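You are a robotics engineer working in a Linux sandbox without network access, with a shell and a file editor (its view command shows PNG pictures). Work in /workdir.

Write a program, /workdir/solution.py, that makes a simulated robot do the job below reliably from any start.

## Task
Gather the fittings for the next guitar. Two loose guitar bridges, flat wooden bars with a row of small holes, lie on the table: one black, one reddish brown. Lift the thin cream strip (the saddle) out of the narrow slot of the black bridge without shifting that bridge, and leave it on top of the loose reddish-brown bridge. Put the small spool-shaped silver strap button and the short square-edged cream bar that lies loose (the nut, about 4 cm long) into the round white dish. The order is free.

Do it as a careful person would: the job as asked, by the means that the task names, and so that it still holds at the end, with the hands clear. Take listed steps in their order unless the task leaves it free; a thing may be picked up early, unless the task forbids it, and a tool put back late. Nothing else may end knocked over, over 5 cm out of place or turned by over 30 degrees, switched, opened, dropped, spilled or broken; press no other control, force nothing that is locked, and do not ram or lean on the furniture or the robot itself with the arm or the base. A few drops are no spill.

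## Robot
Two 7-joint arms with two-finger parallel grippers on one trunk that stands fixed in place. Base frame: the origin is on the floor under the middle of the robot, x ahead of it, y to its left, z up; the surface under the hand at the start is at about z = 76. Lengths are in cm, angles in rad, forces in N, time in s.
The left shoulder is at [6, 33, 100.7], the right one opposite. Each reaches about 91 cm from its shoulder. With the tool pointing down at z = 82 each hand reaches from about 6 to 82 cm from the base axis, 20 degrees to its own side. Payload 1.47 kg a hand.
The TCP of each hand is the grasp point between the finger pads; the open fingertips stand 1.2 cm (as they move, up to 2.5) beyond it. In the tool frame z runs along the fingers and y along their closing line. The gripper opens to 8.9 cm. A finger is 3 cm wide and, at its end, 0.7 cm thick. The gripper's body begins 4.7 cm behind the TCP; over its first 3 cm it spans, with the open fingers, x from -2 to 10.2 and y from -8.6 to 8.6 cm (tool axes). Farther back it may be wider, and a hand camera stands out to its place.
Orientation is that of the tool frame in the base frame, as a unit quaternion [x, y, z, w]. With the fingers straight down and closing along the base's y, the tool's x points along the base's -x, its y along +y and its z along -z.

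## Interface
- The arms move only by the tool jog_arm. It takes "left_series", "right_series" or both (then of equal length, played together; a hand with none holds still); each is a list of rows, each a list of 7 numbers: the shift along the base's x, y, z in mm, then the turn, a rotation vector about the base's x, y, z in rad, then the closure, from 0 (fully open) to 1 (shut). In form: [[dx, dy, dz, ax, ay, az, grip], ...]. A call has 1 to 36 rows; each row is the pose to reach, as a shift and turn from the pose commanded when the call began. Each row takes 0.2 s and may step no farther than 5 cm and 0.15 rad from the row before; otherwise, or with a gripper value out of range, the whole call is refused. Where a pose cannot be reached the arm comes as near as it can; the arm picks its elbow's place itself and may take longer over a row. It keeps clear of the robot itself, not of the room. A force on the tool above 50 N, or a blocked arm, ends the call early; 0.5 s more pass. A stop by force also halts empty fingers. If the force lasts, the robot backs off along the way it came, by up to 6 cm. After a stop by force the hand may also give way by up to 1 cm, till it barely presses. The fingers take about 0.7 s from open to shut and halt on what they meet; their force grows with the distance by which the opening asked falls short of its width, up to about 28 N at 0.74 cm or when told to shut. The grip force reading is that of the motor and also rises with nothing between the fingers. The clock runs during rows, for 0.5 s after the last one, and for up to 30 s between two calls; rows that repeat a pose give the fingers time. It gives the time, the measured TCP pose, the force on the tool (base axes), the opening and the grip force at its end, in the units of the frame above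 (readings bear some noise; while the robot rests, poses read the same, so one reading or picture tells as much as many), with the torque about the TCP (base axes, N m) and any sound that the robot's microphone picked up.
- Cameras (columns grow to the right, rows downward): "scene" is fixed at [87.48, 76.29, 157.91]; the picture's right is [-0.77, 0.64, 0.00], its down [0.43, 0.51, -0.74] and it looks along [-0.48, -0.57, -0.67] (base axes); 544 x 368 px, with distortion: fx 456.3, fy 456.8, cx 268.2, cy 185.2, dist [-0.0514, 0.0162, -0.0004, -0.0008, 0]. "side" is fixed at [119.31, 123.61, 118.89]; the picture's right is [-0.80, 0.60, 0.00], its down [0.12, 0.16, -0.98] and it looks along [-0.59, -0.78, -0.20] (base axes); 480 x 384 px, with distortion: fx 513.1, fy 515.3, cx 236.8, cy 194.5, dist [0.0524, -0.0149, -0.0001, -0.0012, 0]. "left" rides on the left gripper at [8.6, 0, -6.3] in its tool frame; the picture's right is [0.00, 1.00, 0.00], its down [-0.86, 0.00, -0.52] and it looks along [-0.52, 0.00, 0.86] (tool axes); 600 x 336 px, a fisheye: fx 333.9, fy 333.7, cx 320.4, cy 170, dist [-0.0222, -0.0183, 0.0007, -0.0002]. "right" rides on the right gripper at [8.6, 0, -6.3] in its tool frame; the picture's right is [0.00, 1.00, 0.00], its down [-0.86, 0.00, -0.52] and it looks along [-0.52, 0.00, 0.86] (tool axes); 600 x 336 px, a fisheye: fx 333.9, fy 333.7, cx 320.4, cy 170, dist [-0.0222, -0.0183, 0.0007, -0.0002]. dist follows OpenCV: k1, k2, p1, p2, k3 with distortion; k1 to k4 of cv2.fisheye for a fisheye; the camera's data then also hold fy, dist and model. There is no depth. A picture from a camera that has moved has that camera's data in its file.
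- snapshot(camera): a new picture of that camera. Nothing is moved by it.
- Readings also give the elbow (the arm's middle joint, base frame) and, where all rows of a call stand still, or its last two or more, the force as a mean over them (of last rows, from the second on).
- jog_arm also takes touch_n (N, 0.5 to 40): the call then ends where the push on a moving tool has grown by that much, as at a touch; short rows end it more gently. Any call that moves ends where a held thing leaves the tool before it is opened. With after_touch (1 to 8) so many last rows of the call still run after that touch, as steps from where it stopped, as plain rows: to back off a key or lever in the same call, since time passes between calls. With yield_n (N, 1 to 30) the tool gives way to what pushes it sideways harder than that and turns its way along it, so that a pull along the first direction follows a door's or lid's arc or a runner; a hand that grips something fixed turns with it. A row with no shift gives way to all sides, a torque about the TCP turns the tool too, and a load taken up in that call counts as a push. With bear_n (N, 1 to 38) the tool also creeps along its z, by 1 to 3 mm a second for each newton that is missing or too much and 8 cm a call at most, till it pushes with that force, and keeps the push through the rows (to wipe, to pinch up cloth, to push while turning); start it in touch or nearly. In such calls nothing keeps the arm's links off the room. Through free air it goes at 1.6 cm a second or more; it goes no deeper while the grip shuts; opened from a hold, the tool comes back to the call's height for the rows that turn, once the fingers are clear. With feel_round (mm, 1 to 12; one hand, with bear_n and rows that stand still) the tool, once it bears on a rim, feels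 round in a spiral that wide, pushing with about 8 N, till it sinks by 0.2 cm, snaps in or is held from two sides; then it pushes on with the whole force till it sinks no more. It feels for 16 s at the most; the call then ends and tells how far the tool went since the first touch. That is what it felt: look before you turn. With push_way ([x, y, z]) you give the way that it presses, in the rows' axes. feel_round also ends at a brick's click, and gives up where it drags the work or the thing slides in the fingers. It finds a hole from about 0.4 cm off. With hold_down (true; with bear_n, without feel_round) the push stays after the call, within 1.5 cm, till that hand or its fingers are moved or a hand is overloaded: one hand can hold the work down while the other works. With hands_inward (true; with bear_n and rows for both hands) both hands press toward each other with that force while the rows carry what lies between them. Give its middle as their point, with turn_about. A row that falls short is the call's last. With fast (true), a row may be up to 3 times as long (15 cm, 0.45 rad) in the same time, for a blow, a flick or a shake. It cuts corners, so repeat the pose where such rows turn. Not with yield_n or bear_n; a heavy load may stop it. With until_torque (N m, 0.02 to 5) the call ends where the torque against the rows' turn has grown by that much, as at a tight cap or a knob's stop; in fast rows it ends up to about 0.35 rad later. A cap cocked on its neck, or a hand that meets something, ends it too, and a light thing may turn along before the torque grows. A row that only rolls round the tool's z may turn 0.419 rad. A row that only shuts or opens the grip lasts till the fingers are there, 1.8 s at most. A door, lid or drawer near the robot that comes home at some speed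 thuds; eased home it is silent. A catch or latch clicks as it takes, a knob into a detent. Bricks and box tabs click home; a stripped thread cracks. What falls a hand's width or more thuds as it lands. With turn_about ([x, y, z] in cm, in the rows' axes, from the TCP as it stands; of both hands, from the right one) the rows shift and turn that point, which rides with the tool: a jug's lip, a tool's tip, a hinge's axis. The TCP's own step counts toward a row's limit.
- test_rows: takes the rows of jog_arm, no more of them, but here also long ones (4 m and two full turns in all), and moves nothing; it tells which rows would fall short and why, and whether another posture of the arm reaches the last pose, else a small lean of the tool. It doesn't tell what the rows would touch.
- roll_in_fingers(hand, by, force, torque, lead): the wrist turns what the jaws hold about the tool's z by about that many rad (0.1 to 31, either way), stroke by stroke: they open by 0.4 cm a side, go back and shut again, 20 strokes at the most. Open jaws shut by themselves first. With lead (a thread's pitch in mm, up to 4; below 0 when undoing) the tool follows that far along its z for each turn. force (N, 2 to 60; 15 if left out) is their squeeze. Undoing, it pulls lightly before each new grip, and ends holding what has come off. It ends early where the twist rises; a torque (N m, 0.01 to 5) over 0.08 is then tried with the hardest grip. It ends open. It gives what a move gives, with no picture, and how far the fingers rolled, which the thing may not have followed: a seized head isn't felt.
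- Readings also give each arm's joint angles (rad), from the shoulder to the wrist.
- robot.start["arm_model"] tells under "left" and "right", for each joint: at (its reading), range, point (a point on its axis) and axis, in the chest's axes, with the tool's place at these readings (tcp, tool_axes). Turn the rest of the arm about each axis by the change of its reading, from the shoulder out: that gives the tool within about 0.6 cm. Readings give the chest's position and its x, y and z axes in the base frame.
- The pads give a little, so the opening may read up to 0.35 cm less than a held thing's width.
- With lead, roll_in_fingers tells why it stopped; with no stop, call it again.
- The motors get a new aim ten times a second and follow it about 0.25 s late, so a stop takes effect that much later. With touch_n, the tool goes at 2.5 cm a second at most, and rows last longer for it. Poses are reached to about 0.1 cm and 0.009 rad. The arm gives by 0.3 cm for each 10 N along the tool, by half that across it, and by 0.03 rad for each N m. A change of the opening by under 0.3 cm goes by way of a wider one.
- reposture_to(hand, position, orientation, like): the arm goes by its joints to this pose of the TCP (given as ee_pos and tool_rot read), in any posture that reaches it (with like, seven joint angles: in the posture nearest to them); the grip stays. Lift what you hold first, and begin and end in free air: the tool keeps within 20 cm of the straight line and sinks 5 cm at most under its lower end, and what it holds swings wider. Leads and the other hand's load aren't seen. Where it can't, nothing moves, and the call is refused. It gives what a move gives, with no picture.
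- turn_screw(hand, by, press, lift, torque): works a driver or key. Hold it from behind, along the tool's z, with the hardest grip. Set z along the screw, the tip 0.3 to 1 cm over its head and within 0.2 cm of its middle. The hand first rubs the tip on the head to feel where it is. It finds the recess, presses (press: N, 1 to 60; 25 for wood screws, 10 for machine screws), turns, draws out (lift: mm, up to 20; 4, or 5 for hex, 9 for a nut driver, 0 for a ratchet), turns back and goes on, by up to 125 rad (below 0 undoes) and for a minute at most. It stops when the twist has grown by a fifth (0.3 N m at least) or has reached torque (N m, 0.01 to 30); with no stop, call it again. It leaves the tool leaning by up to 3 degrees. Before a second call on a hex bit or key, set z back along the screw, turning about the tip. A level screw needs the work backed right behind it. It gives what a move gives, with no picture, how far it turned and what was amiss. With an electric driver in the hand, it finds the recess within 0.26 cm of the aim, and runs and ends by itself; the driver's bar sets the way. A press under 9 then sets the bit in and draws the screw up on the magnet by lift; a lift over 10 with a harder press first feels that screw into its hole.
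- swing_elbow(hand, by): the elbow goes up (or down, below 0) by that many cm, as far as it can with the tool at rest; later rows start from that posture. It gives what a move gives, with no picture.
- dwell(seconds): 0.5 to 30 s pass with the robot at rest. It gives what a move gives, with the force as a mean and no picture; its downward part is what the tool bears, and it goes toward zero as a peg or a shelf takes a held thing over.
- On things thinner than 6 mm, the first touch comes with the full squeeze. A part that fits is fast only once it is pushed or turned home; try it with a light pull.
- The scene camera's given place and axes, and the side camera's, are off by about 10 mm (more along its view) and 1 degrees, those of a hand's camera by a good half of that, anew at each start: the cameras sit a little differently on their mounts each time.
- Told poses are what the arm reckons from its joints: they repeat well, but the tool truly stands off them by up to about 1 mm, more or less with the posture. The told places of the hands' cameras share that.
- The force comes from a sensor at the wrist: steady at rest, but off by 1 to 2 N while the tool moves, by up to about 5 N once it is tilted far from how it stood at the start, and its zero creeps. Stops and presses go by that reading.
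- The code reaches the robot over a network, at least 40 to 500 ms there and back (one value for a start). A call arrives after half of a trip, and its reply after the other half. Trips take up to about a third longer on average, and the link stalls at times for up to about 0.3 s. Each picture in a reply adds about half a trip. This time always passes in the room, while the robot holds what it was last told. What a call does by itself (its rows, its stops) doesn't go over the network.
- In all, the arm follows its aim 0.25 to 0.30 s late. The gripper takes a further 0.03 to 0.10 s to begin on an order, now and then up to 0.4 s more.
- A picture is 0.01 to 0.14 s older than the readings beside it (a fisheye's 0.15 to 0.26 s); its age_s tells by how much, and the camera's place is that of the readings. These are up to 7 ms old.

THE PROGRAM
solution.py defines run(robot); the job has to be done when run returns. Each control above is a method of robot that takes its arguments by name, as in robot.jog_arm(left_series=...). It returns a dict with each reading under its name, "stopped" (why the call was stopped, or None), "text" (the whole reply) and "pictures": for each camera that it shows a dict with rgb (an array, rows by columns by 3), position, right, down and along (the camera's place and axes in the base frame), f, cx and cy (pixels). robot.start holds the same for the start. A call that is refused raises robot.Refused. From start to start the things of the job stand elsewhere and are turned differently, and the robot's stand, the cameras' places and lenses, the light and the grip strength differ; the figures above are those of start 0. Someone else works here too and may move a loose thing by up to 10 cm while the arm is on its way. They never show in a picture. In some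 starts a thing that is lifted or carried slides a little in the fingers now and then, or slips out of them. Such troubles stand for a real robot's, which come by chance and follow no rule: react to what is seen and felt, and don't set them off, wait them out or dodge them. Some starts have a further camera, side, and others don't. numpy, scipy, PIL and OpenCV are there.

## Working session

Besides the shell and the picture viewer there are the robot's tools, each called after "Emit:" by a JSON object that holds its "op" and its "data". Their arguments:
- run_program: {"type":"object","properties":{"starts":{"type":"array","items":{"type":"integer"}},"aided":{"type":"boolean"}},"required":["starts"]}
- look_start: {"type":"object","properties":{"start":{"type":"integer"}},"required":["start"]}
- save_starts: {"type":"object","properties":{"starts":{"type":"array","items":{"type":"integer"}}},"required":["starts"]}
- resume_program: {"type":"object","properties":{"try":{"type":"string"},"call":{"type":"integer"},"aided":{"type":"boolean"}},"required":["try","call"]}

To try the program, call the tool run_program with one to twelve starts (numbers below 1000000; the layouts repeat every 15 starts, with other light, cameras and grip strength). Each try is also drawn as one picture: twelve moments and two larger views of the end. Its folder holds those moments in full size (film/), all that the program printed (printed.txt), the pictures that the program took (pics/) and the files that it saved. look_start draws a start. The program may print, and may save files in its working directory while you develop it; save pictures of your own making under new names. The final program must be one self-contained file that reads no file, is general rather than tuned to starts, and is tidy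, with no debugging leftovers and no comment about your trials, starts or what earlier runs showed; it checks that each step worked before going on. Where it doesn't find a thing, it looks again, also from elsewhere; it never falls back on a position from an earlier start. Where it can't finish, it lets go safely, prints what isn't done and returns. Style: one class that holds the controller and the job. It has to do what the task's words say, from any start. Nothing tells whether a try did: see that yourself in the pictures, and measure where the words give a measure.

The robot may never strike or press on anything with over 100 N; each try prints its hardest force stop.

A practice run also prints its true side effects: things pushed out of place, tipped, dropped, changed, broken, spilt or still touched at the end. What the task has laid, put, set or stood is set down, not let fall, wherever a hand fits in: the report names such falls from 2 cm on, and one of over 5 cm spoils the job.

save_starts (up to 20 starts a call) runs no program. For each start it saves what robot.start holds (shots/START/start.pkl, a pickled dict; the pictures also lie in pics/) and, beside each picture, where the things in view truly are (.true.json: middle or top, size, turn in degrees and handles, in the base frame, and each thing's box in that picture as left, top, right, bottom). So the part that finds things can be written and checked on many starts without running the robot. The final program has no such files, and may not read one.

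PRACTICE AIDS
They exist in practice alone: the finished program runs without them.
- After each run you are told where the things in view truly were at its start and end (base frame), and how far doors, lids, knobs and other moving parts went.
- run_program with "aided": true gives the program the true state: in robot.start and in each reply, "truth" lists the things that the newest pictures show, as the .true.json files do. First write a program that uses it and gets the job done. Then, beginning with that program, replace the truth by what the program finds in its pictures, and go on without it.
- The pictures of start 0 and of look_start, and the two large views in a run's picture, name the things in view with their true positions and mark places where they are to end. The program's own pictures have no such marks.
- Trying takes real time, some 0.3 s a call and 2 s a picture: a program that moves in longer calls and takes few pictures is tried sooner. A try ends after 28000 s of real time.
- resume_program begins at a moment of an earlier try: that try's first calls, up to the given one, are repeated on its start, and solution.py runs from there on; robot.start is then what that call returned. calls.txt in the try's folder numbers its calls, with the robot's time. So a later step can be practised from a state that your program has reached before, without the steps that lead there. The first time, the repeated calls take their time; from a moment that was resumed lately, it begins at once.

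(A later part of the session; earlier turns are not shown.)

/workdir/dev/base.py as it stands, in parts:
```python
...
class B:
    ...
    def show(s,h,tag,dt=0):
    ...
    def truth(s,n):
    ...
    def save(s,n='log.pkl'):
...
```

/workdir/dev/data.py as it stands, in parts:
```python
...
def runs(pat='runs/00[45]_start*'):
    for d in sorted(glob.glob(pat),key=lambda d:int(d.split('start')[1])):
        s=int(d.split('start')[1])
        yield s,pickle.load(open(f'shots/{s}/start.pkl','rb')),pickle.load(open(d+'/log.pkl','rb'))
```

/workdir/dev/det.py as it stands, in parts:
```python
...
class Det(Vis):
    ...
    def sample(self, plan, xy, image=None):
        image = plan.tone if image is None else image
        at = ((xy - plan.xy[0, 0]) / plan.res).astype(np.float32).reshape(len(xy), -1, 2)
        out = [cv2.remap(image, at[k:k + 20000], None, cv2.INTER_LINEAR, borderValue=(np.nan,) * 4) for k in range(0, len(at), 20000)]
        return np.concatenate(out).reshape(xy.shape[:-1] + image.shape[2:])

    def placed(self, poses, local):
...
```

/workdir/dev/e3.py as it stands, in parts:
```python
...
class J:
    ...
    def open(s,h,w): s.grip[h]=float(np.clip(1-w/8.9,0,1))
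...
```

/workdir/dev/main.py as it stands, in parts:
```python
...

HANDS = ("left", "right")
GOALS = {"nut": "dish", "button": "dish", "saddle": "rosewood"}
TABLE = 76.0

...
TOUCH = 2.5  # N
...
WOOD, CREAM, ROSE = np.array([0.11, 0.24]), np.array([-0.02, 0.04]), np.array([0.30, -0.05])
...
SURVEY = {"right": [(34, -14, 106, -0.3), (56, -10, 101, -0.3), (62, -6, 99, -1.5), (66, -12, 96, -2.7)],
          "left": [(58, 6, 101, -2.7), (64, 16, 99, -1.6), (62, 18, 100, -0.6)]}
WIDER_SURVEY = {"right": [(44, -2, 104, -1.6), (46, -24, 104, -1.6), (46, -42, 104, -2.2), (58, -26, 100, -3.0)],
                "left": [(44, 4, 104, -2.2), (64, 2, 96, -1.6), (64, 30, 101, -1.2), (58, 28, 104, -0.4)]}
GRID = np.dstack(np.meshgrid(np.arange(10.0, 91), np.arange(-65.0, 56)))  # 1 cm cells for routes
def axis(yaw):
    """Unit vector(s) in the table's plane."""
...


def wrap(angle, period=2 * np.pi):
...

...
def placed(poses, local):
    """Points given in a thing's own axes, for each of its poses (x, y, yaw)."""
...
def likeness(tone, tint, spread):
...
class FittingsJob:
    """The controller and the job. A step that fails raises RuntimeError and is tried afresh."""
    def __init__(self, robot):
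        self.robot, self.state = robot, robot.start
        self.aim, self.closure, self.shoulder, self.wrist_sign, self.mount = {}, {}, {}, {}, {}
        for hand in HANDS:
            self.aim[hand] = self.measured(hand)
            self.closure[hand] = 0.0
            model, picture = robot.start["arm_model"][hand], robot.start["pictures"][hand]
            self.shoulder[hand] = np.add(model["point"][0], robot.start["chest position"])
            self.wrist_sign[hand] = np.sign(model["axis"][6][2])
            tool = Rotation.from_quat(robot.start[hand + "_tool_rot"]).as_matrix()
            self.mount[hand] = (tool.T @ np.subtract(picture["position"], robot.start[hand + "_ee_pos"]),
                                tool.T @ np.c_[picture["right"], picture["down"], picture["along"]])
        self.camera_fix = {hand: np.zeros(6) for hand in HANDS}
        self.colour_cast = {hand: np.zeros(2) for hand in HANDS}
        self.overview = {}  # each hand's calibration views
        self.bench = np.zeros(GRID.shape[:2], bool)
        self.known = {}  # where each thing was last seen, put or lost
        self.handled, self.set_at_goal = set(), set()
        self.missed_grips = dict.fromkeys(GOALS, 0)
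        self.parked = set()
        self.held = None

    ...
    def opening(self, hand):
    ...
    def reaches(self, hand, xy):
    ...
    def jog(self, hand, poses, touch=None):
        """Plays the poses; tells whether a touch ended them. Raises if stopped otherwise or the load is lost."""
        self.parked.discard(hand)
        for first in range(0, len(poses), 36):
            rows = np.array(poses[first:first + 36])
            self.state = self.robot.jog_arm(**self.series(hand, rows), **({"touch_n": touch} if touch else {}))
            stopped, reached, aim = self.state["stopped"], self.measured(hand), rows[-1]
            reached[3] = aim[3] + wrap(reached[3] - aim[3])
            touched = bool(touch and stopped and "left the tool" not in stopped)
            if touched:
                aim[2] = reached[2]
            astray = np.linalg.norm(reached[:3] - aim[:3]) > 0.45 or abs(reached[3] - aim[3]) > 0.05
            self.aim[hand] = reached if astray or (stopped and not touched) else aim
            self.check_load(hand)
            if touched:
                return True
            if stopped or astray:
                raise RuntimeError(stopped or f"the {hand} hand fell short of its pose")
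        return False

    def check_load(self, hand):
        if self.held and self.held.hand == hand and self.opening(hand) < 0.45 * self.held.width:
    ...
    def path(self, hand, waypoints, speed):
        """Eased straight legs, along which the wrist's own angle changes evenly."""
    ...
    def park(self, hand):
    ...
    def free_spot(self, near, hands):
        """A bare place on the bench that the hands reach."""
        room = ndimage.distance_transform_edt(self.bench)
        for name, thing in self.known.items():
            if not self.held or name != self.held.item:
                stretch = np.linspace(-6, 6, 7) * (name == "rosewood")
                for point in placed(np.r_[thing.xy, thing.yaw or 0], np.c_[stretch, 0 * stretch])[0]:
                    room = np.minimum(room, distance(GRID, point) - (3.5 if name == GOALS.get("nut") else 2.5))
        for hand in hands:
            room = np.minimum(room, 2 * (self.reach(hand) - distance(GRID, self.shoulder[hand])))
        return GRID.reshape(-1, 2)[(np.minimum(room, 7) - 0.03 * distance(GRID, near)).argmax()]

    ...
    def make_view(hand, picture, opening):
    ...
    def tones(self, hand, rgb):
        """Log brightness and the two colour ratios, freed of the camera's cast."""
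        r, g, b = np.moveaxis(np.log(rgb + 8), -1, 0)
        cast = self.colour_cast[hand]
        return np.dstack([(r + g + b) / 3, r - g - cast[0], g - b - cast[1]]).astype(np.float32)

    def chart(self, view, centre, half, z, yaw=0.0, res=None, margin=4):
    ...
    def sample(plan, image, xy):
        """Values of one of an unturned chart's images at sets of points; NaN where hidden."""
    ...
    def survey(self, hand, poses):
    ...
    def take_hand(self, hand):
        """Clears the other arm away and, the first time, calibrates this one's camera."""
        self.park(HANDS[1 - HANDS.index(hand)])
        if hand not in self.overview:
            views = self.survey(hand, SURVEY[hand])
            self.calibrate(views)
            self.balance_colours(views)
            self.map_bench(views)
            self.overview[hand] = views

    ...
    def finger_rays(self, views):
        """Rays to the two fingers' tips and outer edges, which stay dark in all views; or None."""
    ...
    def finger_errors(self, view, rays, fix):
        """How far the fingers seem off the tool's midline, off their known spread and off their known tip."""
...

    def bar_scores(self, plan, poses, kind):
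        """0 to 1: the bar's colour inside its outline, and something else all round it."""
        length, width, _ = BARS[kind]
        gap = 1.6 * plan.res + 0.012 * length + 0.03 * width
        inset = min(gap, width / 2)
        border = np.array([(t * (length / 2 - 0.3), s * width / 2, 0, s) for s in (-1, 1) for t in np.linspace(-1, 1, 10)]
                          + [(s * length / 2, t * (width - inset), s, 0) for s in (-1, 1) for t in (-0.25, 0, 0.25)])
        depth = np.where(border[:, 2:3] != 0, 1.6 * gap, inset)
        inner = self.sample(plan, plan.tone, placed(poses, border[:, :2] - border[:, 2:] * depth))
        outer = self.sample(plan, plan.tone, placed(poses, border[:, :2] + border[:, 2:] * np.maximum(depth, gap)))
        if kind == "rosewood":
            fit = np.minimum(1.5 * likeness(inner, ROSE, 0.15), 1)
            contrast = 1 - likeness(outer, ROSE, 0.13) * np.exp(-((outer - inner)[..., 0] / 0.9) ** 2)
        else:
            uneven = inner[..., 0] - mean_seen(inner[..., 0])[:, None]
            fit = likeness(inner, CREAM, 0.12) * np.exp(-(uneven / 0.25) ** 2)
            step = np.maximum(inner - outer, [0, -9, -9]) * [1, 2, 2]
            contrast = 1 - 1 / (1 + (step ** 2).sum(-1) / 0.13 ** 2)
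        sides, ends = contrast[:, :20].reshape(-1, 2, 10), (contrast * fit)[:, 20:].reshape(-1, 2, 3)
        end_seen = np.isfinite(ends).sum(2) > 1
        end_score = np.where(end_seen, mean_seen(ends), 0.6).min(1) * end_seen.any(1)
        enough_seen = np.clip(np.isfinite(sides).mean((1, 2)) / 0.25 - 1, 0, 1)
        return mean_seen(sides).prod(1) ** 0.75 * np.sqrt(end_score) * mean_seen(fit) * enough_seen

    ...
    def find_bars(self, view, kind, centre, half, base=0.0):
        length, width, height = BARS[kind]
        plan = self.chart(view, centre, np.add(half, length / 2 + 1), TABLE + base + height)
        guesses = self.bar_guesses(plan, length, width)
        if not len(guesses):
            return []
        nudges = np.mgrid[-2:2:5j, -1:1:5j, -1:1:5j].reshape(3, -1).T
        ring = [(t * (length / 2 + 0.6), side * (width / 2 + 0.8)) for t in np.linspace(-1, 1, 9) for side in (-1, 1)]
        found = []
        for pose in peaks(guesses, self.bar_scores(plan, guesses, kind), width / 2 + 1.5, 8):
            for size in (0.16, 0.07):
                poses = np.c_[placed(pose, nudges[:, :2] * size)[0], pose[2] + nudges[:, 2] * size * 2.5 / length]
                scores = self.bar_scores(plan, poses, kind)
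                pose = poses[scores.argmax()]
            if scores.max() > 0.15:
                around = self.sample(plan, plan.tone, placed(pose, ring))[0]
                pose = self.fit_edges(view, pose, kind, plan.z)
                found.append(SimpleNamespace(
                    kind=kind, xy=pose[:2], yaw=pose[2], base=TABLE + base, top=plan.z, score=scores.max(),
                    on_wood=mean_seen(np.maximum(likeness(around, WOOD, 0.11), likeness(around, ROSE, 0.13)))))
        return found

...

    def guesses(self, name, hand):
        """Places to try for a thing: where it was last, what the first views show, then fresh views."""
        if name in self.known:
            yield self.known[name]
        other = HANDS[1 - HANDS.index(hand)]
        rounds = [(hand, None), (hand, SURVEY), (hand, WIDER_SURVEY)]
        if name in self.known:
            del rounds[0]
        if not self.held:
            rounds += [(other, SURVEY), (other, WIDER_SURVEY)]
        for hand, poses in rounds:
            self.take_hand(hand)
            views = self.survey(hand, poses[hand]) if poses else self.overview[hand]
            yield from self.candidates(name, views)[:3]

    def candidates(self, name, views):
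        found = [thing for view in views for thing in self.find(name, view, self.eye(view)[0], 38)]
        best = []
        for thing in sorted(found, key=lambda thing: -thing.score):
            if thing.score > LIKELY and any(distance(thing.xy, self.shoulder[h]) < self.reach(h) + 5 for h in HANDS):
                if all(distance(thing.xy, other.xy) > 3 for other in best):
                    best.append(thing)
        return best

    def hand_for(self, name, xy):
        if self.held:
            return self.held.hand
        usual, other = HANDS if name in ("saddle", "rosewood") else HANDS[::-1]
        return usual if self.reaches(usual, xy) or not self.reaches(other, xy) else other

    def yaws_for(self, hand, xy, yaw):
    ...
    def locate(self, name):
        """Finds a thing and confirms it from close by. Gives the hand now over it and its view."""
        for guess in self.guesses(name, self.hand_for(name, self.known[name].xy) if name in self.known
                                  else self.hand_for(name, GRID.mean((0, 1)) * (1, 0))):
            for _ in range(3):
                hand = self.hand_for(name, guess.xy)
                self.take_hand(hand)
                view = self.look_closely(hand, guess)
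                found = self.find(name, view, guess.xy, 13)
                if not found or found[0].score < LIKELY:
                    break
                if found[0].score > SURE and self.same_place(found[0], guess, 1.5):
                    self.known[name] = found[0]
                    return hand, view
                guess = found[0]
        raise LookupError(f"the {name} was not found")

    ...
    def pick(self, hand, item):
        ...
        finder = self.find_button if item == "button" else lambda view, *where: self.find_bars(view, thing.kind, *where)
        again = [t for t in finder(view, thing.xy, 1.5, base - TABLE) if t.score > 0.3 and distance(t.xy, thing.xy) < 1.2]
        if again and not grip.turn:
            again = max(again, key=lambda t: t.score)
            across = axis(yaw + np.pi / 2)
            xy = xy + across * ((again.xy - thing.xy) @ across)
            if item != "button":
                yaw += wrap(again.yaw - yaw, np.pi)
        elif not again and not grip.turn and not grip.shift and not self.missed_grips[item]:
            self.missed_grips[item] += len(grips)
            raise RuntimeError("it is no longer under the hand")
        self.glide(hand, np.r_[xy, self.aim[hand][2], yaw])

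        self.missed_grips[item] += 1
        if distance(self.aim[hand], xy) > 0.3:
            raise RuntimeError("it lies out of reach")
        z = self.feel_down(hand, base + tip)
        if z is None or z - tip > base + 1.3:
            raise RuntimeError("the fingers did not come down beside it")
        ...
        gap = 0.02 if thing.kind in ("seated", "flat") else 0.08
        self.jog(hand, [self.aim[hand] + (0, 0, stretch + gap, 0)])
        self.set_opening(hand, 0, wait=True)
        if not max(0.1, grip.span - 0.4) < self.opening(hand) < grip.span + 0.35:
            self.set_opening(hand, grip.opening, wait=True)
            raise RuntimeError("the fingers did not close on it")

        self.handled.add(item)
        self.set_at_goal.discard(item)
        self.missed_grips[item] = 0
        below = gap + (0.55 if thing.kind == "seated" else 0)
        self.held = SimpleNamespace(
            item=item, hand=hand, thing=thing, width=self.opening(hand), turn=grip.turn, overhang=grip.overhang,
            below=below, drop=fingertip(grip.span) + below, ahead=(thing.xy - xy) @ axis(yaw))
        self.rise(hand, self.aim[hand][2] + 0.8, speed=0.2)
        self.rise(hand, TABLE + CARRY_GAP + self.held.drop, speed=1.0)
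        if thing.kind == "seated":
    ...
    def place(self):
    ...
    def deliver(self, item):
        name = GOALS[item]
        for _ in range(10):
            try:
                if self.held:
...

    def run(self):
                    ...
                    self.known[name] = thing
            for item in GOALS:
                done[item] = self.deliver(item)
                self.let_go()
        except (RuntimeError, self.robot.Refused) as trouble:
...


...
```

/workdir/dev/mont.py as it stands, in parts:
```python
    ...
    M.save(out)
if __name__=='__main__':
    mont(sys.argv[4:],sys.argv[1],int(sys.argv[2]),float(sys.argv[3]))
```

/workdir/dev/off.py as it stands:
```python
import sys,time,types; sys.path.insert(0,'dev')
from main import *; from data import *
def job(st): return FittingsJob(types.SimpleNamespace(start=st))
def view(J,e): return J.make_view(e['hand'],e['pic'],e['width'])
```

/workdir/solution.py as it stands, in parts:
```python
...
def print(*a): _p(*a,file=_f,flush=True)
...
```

View /tmp/m.png

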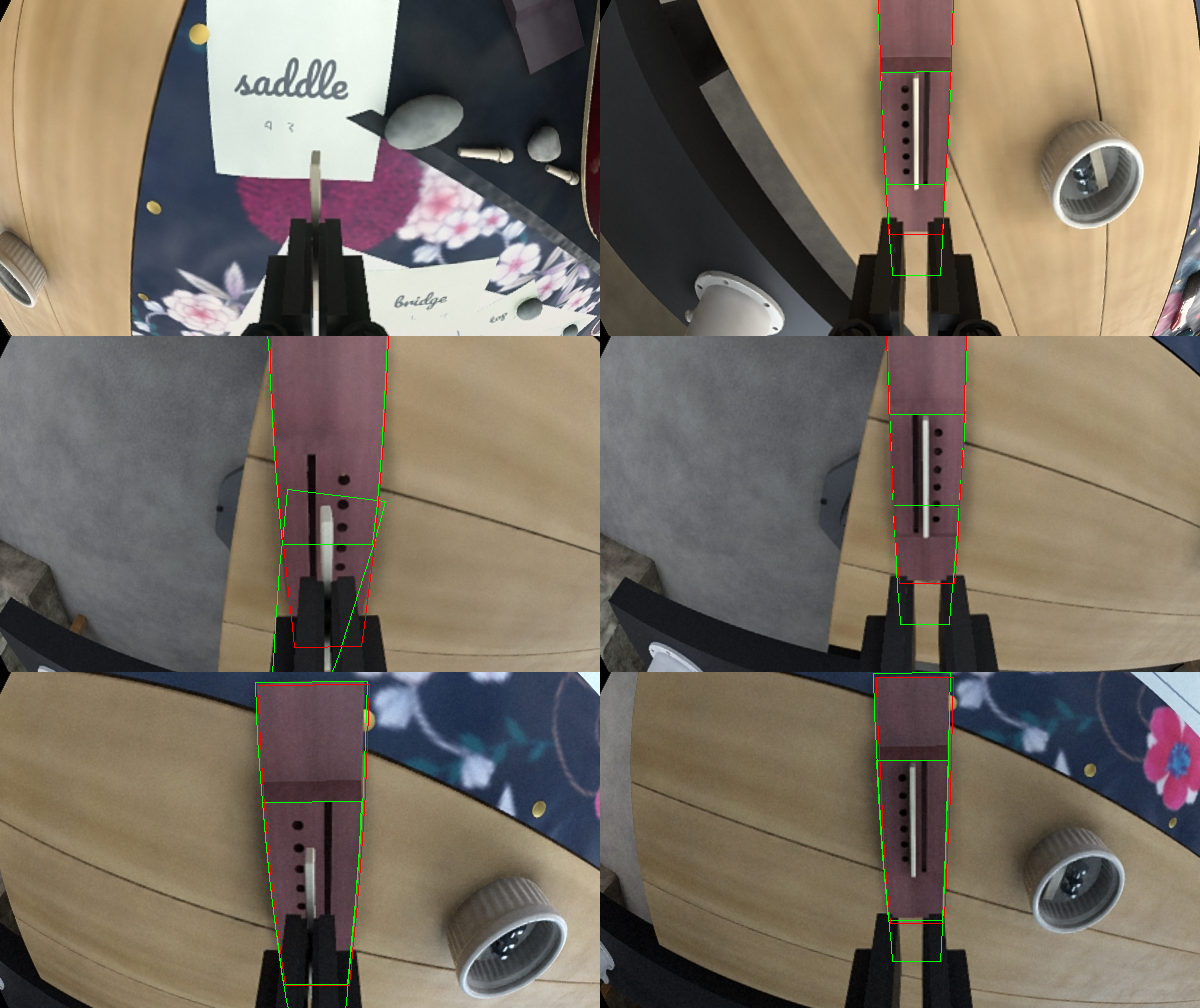

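```bash
cd /workdir; python3 - <<'E'
s=open('dev/main.py').read()
s=s.replace('''        inner = self.sample(plan, plan.tone, placed(poses, border[:, :2] - border[:, 2:] * depth))
        outer = self.sample(plan, plan.tone, placed(poses, border[:, :2] + border[:, 2:] * np.maximum(depth, gap)))
        if kind == "rosewood":
            fit = np.minimum(1.5 * likeness(inner, ROSE, 0.15), 1)
            contrast = 1 - likeness(outer, ROSE, 0.13) * np.exp(-((outer - inner)[..., 0] / 0.9) ** 2)
''','''        inner = self.sample(plan, image, placed(poses, border[:, :2] - border[:, 2:] * depth))
        outer = self.sample(plan, image, placed(poses, border[:, :2] + border[:, 2:] * np.maximum(depth, gap)))
        if kind == "rosewood":
            fit, contrast = inner, 1 - outer
''').replace("def bar_scores(self, plan, poses, kind):","def bar_scores(self, plan, image, poses, kind):").replace("self.bar_scores(plan, ","self.bar_scores(plan, image, ")
s=s.replace('''        nudges = np.mgrid[-2:2:5j''','''        image = plan.tone
        if kind == "rosewood":  # its colour, drawn over its holes, its slot and what lies on it
            image = ndimage.grey_closing(np.nan_to_num(likeness(plan.tone, ROSE, 0.15)), int(1.2 / plan.res))
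            image = np.where(plan.seen, np.clip(1.8 * image - 0.3, 0, 1), np.nan).astype(np.float32)
        nudges = np.mgrid[-2:2:5j''')
open('dev/main.py','w').write(s)
E
python3 dev/t9.py rosewood
```

```text
 1 99/32 84/22 72/27 --/0 --/26
 2 76/38 --/0 73/22 --/70 --/28
 3 96/17 --/0 76/20 --/57 --/19
 4 98/26 --/0 --/24 --/0 --/26
 5 98/15 76/21 92/30 --/76 --/28
 6 99/22 45/0 97/30 --/68 --/0
 7 98/0 --/0 76/22 76(+35,+44,1.8)/27
 8 76/0 98/22 99/22 76(-11,-11,-0.3)/33 76(-17,-16,0.1)/0
 9 98/0 99/30 98/39 --/69 --/0
10 97/19 99/26 98/26 --/24 76(+98,+11,0.4)/29
11 96/0 76/0 99/32 --/20 18(-73,-15,-0.1)/0
12 76/0 76/20 72/31 --/70 76(+91,-14,0.0)/0
13 99/22 76/0 99/33 --/20 --/0
14 76/27 98/30 76/24 --/22 --/30
15 91/30 91/28 91/36 76(+89,-22,-0.6)/38 --/37
39.802658557891846
```

```bash
cd /workdir; python3 - <<'E'
s=open('dev/main.py').read()
def rep(a,b):
    global s
    assert s.count(a)==1,(s.count(a),a)
    s=s.replace(a,b)
rep('(3.5 if name == GOALS.get("nut") else 2.5)','(3.5 if name == "dish" else 2.5)')
rep('''    def guesses(self, name, hand):
        """Places to try for a thing: where it was last, what the first views show, then fresh views."""
        if name in self.known:
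            yield self.known[name]
        other = HANDS[1 - HANDS.index(hand)]
        rounds = [(hand, None), (hand, SURVEY), (hand, WIDER_SURVEY)]
        if name in self.known:
            del rounds[0]
        if not self.held:
            rounds += [(other, SURVEY), (other, WIDER_SURVEY)]
        for hand, poses in rounds:
            self.take_hand(hand)
            views = self.survey(hand, poses[hand]) if poses else self.overview[hand]
            yield from self.candidates(name, views)[:3]
''','''    def guesses(self, name):
        """Places to try for a thing: where it was last or where the first views show it, then fresh views."""
        last = self.known.get(name)
        hand = self.hand_for(name, last and last.xy)
        self.take_hand(hand)
        yield from [last] if last else self.candidates(name, self.overview[hand])
        for hand in [hand] if self.held else [hand, OTHER[hand]]:
            for poses in (SURVEY, WIDER_SURVEY):
                self.take_hand(hand)
                yield from self.candidates(name, self.survey(hand, poses[hand]))
''')
rep('''                    best.append(thing)
        return best

    def hand_for(self, name, xy):
        if self.held:
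            return self.held.hand
        usual, other = HANDS if name in ("saddle", "rosewood") else HANDS[::-1]
        return usual if self.reaches(usual, xy) or not self.reaches(other, xy) else other
''','''                    best.append(thing)
        return best[:3]

    def hand_for(self, name, xy):
        if self.held:
            return self.held.hand
        usual = "left" if name in ("saddle", "rosewood") else "right"
        return usual if xy is None or self.reaches(usual, xy) or not self.reaches(OTHER[usual], xy) else OTHER[usual]
''')
rep('''        for guess in self.guesses(name, self.hand_for(name, self.known[name].xy) if name in self.known
                                  else self.hand_for(name, GRID.mean((0, 1)) * (1, 0))):
''','''        for guess in self.guesses(name):
''')
rep('HANDS = ("left", "right")\n','HANDS = ("left", "right")\nOTHER = {"left": "right", "right": "left"}\n')
rep('self.park(HANDS[1 - HANDS.index(hand)])','self.park(OTHER[hand])')
rep('''        elif not again and not grip.turn and not grip.shift and not self.missed_grips[item]:
            self.missed_grips[item] += len(grips)
            raise''','''        elif not again and item not in self.doubted:  # seen at the same place once more, it is only hidden
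            self.doubted.add(item)
            raise''')
rep('''        self.set_at_goal.discard(item)
        self.missed_grips[item] = 0
''','''        self.set_at_goal.discard(item)
        self.doubted.discard(item)
        self.missed_grips[item] = 0
''')
rep("self.handled, self.set_at_goal = set(), set()","self.handled, self.set_at_goal, self.doubted = set(), set(), set()")
rep('''        for _ in range(10):
            try:''','''        for attempts_left in range(7, -1, -1):
            try:''')
rep('''                    return True
                hand, _ = self.locate(item)
                self.pick(hand, item)
                self.place()
''','''                    return True
                if attempts_left:
                    hand, _ = self.locate(item)
                    self.pick(hand, item)
                    self.place()
''')
rep('''            for item in GOALS:
                done[item] = self.deliver(item)
''','''            for item in ("nut", "button", "saddle", "nut", "button"):  # the dish is checked again at the end
                done[item] = self.deliver(item)
''')
rep('''"left": [(58, 6, 101, -2.7), (64, 16, 99, -1.6), (62, 18, 100, -0.6)]}''','''"left": [(62, 18, 100, -0.6), (64, 16, 99, -1.6), (58, 6, 101, -2.7), (48, -2, 98, -1.7)]}''')
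open('dev/main.py','w').write(s)
E
cat > dev/wrap.py <<'E'


# ---------------- development wrapper
import pickle, sys, time, traceback
_f = open('dev.txt', 'w')
NAMES = {'nut': 'bone nut', 'saddle': 'bone saddle', 'rosewood': 'rosewood bridge', 'dish': 'glue dish', 'button': 'strap button', 'ebony': 'ebony bridge'}
np.set_printoptions(suppress=True, precision=2, linewidth=200)
def dbg(*a): print(*a, file=_f, flush=True)
class Dev(FittingsJob):
    log, T = [], {}
    def t(self): return '%6.1f' % self.state['time_s']
    def note(self, r):
        for t in r.get('truth', []):
            if t['name'] in NAMES.values():
                o = self.T.get(t['name'])
                if o and np.linalg.norm(np.subtract(o['centre'], t['centre'])) > 0.25:
                    dbg(self.t(), '   TRUTH', t['name'], o['centre'], o['yaw'], '->', t['centre'], t['yaw'], t['tilt'])
                self.T[t['name']] = t
    def look(self, hand):
        r = self.robot.snapshot(camera=hand); self.note(r)
        tag = sys._getframe(1).f_code.co_name
        v = self.make_view(hand, r['pictures'][hand], self.opening(hand)); v.n = len(self.log); v.truth = dict(self.T)
        self.log.append(dict(tag=tag, hand=hand, pic=r['pictures'][hand], truth=dict(self.T), width=self.opening(hand), tcp=self.state[hand + '_ee_pos'],
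                             held=self.held, fix=dict(self.camera_fix), cast={h: c.copy() for h, c in self.colour_cast.items()}, known=dict(self.known)))
        dbg(self.t(), 'look', v.n, tag, hand, self.aim[hand], 'q7 %.2f' % self.state[hand + '_joint angles'][6], 'w', self.opening(hand))
        return v
    def err(self, name, f, view):
        o = '%s %.2f %s' % (f.kind, f.score, f.xy)
        t = view.truth.get(NAMES[name])
        if t:
            a = np.radians(t['yaw']); d = f.xy - t['centre'][:2]
            o += ' err(%+.2f,%+.2f%s)' % (d @ axis(a), d @ axis(a + np.pi / 2), '' if f.yaw is None else ',%.1f' % np.degrees(wrap(f.yaw - a, np.pi)))
        return o
    def find(self, name, view, centre, half):
        F = super().find(name, view, centre, half)
        dbg('         find', name, view.n, ' | '.join(self.err(name, f, view) for f in F[:2] if f is F[0] or f.score > 0.3))
        return F
    def find_bars(self, view, kind, centre, half, base=0.0):
        F = super().find_bars(view, kind, centre, half, base)
        if np.max(half) < 5: dbg('         bars', kind, ' | '.join(self.err('nut' if kind == 'nut' else 'saddle', f, view) for f in F[:2]))
        return F
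    def find_button(self, view, centre, half, base=0.0):
        F = super().find_button(view, centre, half, base)
        if np.max(half) < 5: dbg('         button', ' | '.join(self.err('button', f, view) for f in sorted(F, key=lambda f: -f.score)[:2]))
        return F
    def hole_row(self, *a):
        r = super().hole_row(*a)
        if sys._getframe(1).f_code.co_name == 'pick': dbg('         holes %.2f' % r)
        return r
    def matching_rays(self, views, search):
        r = super().matching_rays(views, search); self.counts.append(len(r[0])); return r
    def calibrate(self, views):
        self.counts = []; super().calibrate(views); h = views[0].hand; fr = self.finger_rays(views)
        dbg(self.t(), 'CALIB', h, self.camera_fix[h] * [1, 1, 1, 57.3, 57.3, 57.3], self.counts, None if fr is None else self.finger_errors(views[0], fr, self.camera_fix[h]))
    def feel_down(self, hand, expected, force=TOUCH):
        z = super().feel_down(hand, expected, force)
        dbg(self.t(), 'touch', sys._getframe(1).f_code.co_name, self.aim[hand], 'off', None if z is None else round(z - expected, 2)); return z
    def reposture(self, hand, pose):
        dbg(self.t(), 'REPOSTURE', hand, pose); super().reposture(hand, pose)
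    def jog(self, hand, poses, touch=None):
        try: return super().jog(hand, poses, touch)
        except Exception as e:
            dbg(self.t(), 'JOGFAIL', repr(e), [f.name for f in traceback.extract_stack()[-6:-1]], poses[-1], self.aim[hand], self.state[hand + '_joint angles']); raise
    def pick(self, hand, item):
        try: super().pick(hand, item)
        except Exception as e: dbg(self.t(), 'PICKFAIL', item, repr(e), self.opening(hand)); raise
        dbg(self.t(), 'HELD', item, self.held.width)
    def arrived(self, item):
        r = super().arrived(item); dbg(self.t(), 'ARRIVED', item, r); return r
    def set_aside(self, hands):
        dbg(self.t(), 'SET ASIDE', hands); super().set_aside(hands)
#EXTRA
def run(robot):
    j = Dev(robot); j.note(robot.start)
    try: j.run()
    finally:
        dbg(j.t(), 'END', time.process_time())
        pickle.dump(dict(log=j.log, start=robot.start, bench=j.bench), open('log.pkl', 'wb'))
E
cat > dev/build.sh <<'E'
#!/bin/bash
cd /workdir
python3 - "$@" <<'P'
import sys
w=open('dev/wrap.py').read()
if len(sys.argv)>1: w=w.replace('#EXTRA',open(sys.argv[1]).read())
open('solution.py','w').write(open('dev/main.py').read()+w)
P
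python3 -c "import ast;ast.parse(open('/workdir/solution.py').read())"
E
chmod +x dev/build.sh; dev/build.sh
```

```text
(no output)
```

Emit:
{"op": "run_program", "data": {"starts": [0], "aided": true}}

```text
start 0: the program ran to its end; ended at 231 s after 110 calls; force stops 0; side effects: none; picture: runs/006_start0/film.png
truly, at the start (base frame, cm): bone saddle middle [74.2, 20.3, 77.1], turned -33.0 degrees; rosewood bridge middle [52.4, -10.7, 76.4], turned 109.0 degrees; strap button middle [35.8, 1.4, 76.7], turned 110.0 degrees; glue dish middle [63.2, -6.0, 77.7], turned 69.0 degrees; bone nut middle [43.5, -24.6, 76.3], turned -98.0 degrees; ebony bridge middle [73.9, 19.7, 76.7], turned -33.0 degrees; notebook cover middle [69.0, 62.9, 77.0], turned to -0.0 degrees (shut 0.0, open 170.0); black notebook middle [69.0, 62.9, 76.5], turned 8.0 degrees
truly, at the end (base frame, cm): bone saddle middle [52.4, -11.0, 77.3], turned 109.0 degrees; rosewood bridge middle [52.4, -10.7, 76.4], turned 108.0 degrees; strap button middle [62.4, -6.2, 77.5], turned 96.0 degrees; glue dish middle [63.1, -6.1, 77.7], turned 69.0 degrees; bone nut middle [63.8, -6.1, 77.1], turned -85.0 degrees; ebony bridge middle [73.9, 19.7, 76.7], turned -33.0 degrees; glue brush middle [68.5, -49.0, 76.8], turned 92.0 degrees; notebook cover middle [69.0, 62.9, 77.0], turned to -0.0 degrees (shut 0.0, open 170.0); black notebook middle [69.0, 62.9, 76.5], turned 8.0 degrees
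truly, parts that move: notebook cover turns from 0 (shut) to 170 (open) degrees: -0 at the start, -0 to -0 on the way, -0 at the end
All three fittings are in place.
```

```bash
cd /workdir; ls runs | tail -4; cat runs/006_start0/dev.txt
```

```text
005_start7
005_start8
005_start9
006_start0
   7.3 look 0 survey right [ 34.  -14.  106.   -0.3] q7 -1.94 w 2.48
  11.5 look 1 survey right [ 56.  -10.  101.   -0.3] q7 -2.62 w 2.48
  17.0 look 2 survey right [62.  -6.  99.  -1.5] q7 -1.51 w 2.48
  22.5 look 3 survey right [ 66.  -12.   96.   -2.7] q7 -0.48 w 2.48
  22.5 CALIB right [-0.69 -0.67  0.35 -0.15  0.61 -0.32] [28, 10, 51, 5, 56, 47, 54, 13, 91, 13, 77, 67] [ 0.   -0.01  0.  ]
         find dish 0 dish 0.70 [63.21 -6.27] err(-0.25,-0.11)
         find dish 1 dish 0.76 [63.17 -6.13] err(-0.13,-0.02) | dish 0.44 [73.29 21.26] err(+29.06,+0.35)
         find dish 2 dish 0.90 [63.18 -5.97] err(+0.02,+0.03) | dish 0.31 [73.05  4.19] err(+13.05,-5.54)
         find dish 3 dish 0.98 [63.32 -6.12] err(-0.07,-0.16)
         find rosewood 0 rosewood 0.97 [ 52.3  -10.66] err(+0.07,+0.08,-1.9)
         find rosewood 1 rosewood 0.92 [ 52.44 -10.54] err(+0.14,-0.09,-1.0)
         find rosewood 2 rosewood 1.00 [ 52.46 -10.53] err(+0.14,-0.11,0.6)
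         find rosewood 3 rosewood 0.97 [ 52.77 -10.62] err(-0.04,-0.37,-0.5)
         find nut 0 nut 0.64 [ 43.55 -24.59] err(-0.02,+0.05,0.3)
         find nut 1 nut 0.79 [ 43.64 -24.55] err(-0.07,+0.13,0.5)
         find nut 2 nut 0.60 [ 43.63 -24.49] err(-0.13,+0.12,-0.3)
         find nut 3 nut 0.72 [ 43.67 -24.55] err(-0.07,+0.16,0.7) | nut 0.34 [61.88 -2.65] err(-24.29,+15.15,-78.3)
         find button 0 button 0.98 [35.82  1.45] err(+0.04,-0.04,-2.0)
         find button 1 button 0.01 [ 77.59 -41.13] err(-54.26,-24.72,-14.0)
         find button 2 button 0.98 [36.11  1.49] err(-0.03,-0.32,2.0)
         find button 3 button 0.23 [36.41  1.33] err(-0.27,-0.55,-22.0)
  40.5 look 4 look_closely right [ 43.24 -27.52  86.6   -1.7 ] q7 -1.69 w 2.48
         find nut 4 nut 0.57 [ 43.56 -24.63] err(+0.02,+0.06,0.3)
  43.9 look 5 pick right [ 43.56 -24.63  81.11  -1.7 ] q7 -1.57 w 2.27
         bars nut nut 0.88 [ 43.55 -24.58] err(-0.02,+0.05,0.2)
  50.2 touch pick [ 43.54 -24.63  78.51  -1.71] off -0.0
  56.6 HELD nut 0.94
  61.9    TRUTH bone nut [43.5, -24.6, 76.3] -98.0 -> [63.8, -6.1, 80.7] -86.0 0
  61.9 look 6 place right [63.87 -6.07 82.98 -1.49] q7 -1.55 w 0.86
         find dish 6 dish 0.89 [63.3  -6.12] err(-0.07,-0.13) | dish 0.34 [65.85 -6.73] err(+0.27,-2.73)
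  69.2 touch set_down [63.85 -6.07 79.4  -1.48] off 0.02
  75.2    TRUTH bone nut [63.8, -6.1, 80.7] -86.0 -> [63.8, -6.1, 77.1] -85.0 0
  75.2 look 7 look_closely right [63.57 -9.11 89.5  -1.48] q7 -1.59 w 2.52
         find dish 7 dish 0.92 [63.28 -6.03] err(+0.01,-0.09) | dish 0.33 [67.87 -1.78] err(+5.61,-2.85)
         bars nut nut 0.45 [63.84 -5.75] err(-0.34,+0.07,0.7) | nut 0.15 [66.68 -5.29] err(-0.55,+2.94,29.5)
         find nut 7 nut 0.21 [68.37 -5.97] err(+0.27,+4.56,70.0)
  75.2 ARRIVED nut True
  80.8 look 8 look_closely right [37.23 -1.3  87.5  -1.19] q7 -1.23 w 2.52
         find button 8 button 0.96 [35.86  1.44] err(+0.01,-0.07,0.0)
  84.4 look 9 pick right [35.86  1.44 81.99 -1.22] q7 -1.33 w 2.92
         button button 0.97 [35.86  1.35] err(-0.07,-0.04,0.0) | button 0.53 [35.47  2.34] err(+0.99,-0.01,-2.0)
  91.3 touch pick [35.83  1.42 78.5  -1.22] off 0.01
  97.7 HELD button 1.48
 103.2    TRUTH strap button [35.8, 1.4, 76.7] 110.0 -> [62.8, -6.1, 81.2] 96.0 1
 103.2 look 10 place right [62.79 -6.08 83.   -1.47] q7 -1.57 w 1.48
         find dish 10 dish 0.86 [63.25 -6.09] err(-0.07,-0.08) | dish 0.38 [65.39 -6.87] err(-0.02,-2.36)
 111.5 touch set_down [62.75 -6.14 79.89 -1.47] off 0.49
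 117.5    TRUTH strap button [62.8, -6.1, 81.2] 96.0 -> [62.4, -6.2, 77.5] 96.0 23
 117.5 look 11 look_closely right [63.54 -9.08 89.5  -1.47] q7 -1.58 w 2.52
         find dish 11 dish 0.93 [63.17 -6.07] err(+0.05,-0.06) | dish 0.33 [67.82 -1.9 ] err(+5.61,-2.90)
         button button 0.36 [64.22 -8.32] err(-2.29,-1.59,-70.0) | button 0.11 [60.75 -4.88] err(+1.48,+1.50,-44.0)
         find button 11 button 0.35 [ 71.44 -13.16] err(-7.87,-8.26,44.0)
 117.5 ARRIVED button True
 132.2 look 12 survey left [ 62.   18.  100.   -0.6] q7 2.89 w 2.48
 136.8 look 13 survey left [64.  16.  99.  -1.6] q7 1.98 w 2.48
 142.2 look 14 survey left [ 58.    6.  101.   -2.7] q7 1.13 w 2.48
 148.6 look 15 survey left [48.  -2.  98.  -1.7] q7 2.28 w 2.48
 148.6 CALIB left [ 0.43 -0.25  0.27  0.22  0.32 -0.45] [41, 40, 7, 42, 9, 57, 61, 49, 15, 42, 13, 67] [-0.   -0.01  0.01]
         find saddle 12 seated 0.69 [74.05 20.06] err(+0.01,-0.28,-0.1)
         find saddle 13 seated 0.74 [74.1  20.05] err(+0.05,-0.26,-0.5) | seated 0.32 [59.29 -6.83] err(+2.27,-30.87,66.5)
         find saddle 14 seated 0.09 [24.23 -9.2 ] err(-25.84,-51.96,66.8)
         find saddle 15 seated 0.13 [ 24.94 -27.35] err(-15.36,-66.79,-56.3)
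 160.3 look 16 look_closely left [74.1  20.05 87.5  -0.58] q7 2.85 w 2.48
         find saddle 16 seated 0.91 [74.18 20.13] err(+0.07,-0.15,-0.6)
 164.0 look 17 pick left [74.18 20.13 82.02 -0.59] q7 2.86 w 1.3
         bars seated seated 0.94 [74.23 20.16] err(+0.10,-0.10,-0.6) | seated 0.37 [78.52 25.63] err(+0.72,+6.82,-53.6)
 170.7 touch pick [74.21 20.17 79.6  -0.59] off -0.02
 176.9    TRUTH bone saddle [74.2, 20.3, 77.1] -33.0 -> [74.2, 20.3, 80.9] -34.0 1
 176.9 look 18 pick left [74.21 20.17 83.44 -0.59] q7 2.85 w 0.29
         holes 0.13
         holes 1.00
 176.9 HELD saddle 0.29
 189.4    TRUTH bone saddle [74.2, 20.3, 80.9] -34.0 -> [53.7, -13.4, 80.9] 110.0 1
 189.4 look 19 place left [ 53.46 -13.36  83.44  -4.37] q7 -0.09 w 0.29
         find rosewood 19 rosewood 0.77 [ 52.24 -10.9 ] err(-0.13,+0.21,-0.5) | rosewood 0.43 [50.48 -7.41] err(+3.74,+0.75,10.2)
 197.4 touch set_down [ 52.24 -10.9   79.89  -4.39] off -0.05
 203.6    TRUTH bone saddle [53.7, -13.4, 80.9] 110.0 -> [52.4, -11.0, 77.3] 109.0 0
 203.6 look 20 look_closely left [ 52.72 -12.32  90.55  -4.39] q7 -0.13 w 2.48
         find rosewood 20 rosewood 0.99 [ 52.33 -11.02] err(-0.28,+0.17,0.1)
         bars upright upright 0.91 [ 52.31 -11.27] err(-0.23,+0.18,-0.4) | upright 0.24 [59.69 -5.1 ] err(+3.21,-8.81,-22.2)
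         bars flat 
 203.6 ARRIVED saddle True
 218.9 look 21 look_closely right [63.6  -9.04 89.5  -1.43] q7 -1.65 w 2.56
         find dish 21 dish 0.91 [63.16 -6.1 ] err(+0.02,-0.06) | dish 0.36 [67.83 -1.97] err(+5.55,-2.94)
         bars nut nut 0.54 [63.85 -5.82] err(-0.27,+0.07,0.6) | nut 0.19 [66.65 -5.33] err(-0.52,+2.91,34.5)
         find nut 21 nut 0.20 [68.51 -6.03] err(+0.34,+4.70,69.9)
 218.9 ARRIVED nut True
 222.1 look 22 look_closely right [63.73 -9.05 89.5  -1.38] q7 -1.69 w 2.56
         find dish 22 dish 0.91 [63.18 -6.1 ] err(+0.02,-0.07) | dish 0.35 [67.84 -1.98] err(+5.54,-2.95)
         button button 0.28 [65.1  -7.88] err(-1.95,-2.51,-62.0) | button 0.13 [63.83 -8.52] err(-2.45,-1.18,-74.0)
         find button 22 button 0.40 [ 71.43 -13.2 ] err(-7.91,-8.25,46.0) | button 0.39 [ 53.28 -13.46] err(-6.27,+9.83,14.0)
 222.1 ARRIVED button True
 230.5 END 22.659335473
```

View /workdir/runs/006_start0/film.png

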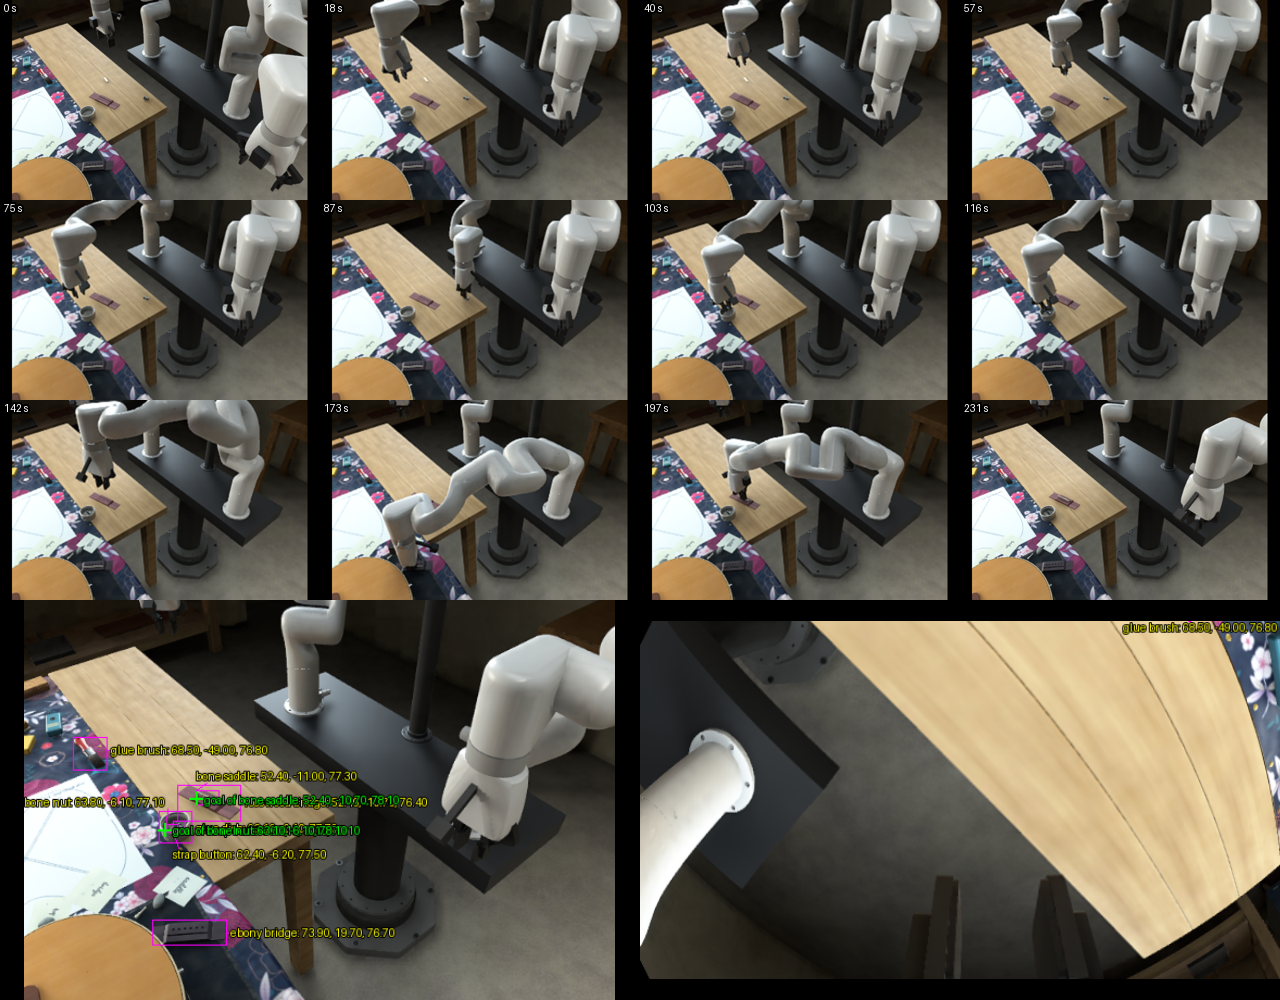

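```bash
cd /workdir; cat > dev/show.py <<'E'
# show.py run n n n : views of a dev run
import sys,pickle,types; sys.path.insert(0,'dev')
from main import *
from PIL import Image
def load(d):
    D=pickle.load(open(d+'/log.pkl','rb')); J=FittingsJob(types.SimpleNamespace(start=D['start'])); J.bench=D['bench']; return J,D['log']
def at(J,e,L=None):
    last=L[-1] if L else e
    J.camera_fix=dict(last['fix']); J.colour_cast=dict(last['cast']); J.held=e['held']; J.known=dict(e['known'])
    return J.make_view(e['hand'],e['pic'],e['width'])
if __name__=='__main__':
    T=[];d=None
    for a in sys.argv[1:]:
        if not a.isdigit(): d='runs/'+a; J,L=load(d); continue
        im=np.array(L[int(a)]['pic']['rgb']).copy(); cv2.putText(im,d[5:]+' '+a,(30,15),0,0.5,(255,0,0)); T.append(im)
    c=2 if len(T)<=6 else 3
    T+=[T[0]*0]*(-len(T)%c)
    Image.fromarray(np.vstack([np.hstack(T[k:k+c]) for k in range(0,len(T),c)])).save('/tmp/m.png')
E
python3 dev/show.py 006_start0 4 7 11 19
```

```text
(no output)
```

View /tmp/m.png

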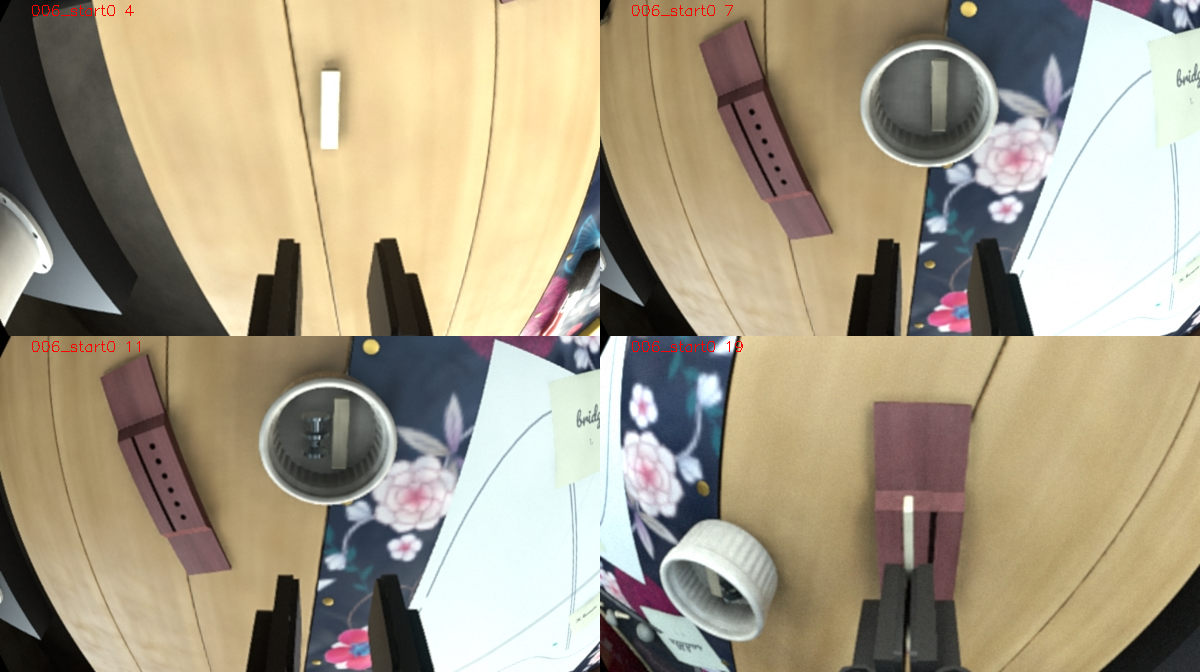

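```bash
cd /workdir; python3 - <<'E'
s=open('dev/main.py').read()
def rep(a,b):
    global s
    assert s.count(a)==1,(s.count(a),a)
    s=s.replace(a,b)
rep('''        """Log brightness and the two colour ratios, freed of the camera's cast."""
        r, g, b = np.moveaxis(np.log(rgb + 8), -1, 0)
        cast = self.colour_cast[hand]
        return np.dstack([(r + g + b) / 3, r - g - cast[0], g - b - cast[1]]).astype(np.float32)
''','''        """Log brightness and the two colour ratios, freed of the camera's cast; glaring white counts as cream."""
        r, g, b = np.moveaxis(np.log(rgb + 8), -1, 0)
        tint = np.dstack([r - g, g - b]) - self.colour_cast[hand]
        glare = np.clip((rgb.min(2, keepdims=True) - 215) / 30, 0, 1)
        return np.dstack([(r + g + b) / 3, tint + glare * (CREAM - tint)]).astype(np.float32)
''')
open('dev/main.py','w').write(s)
E
dev/build.sh
```

```text
(no output)
```

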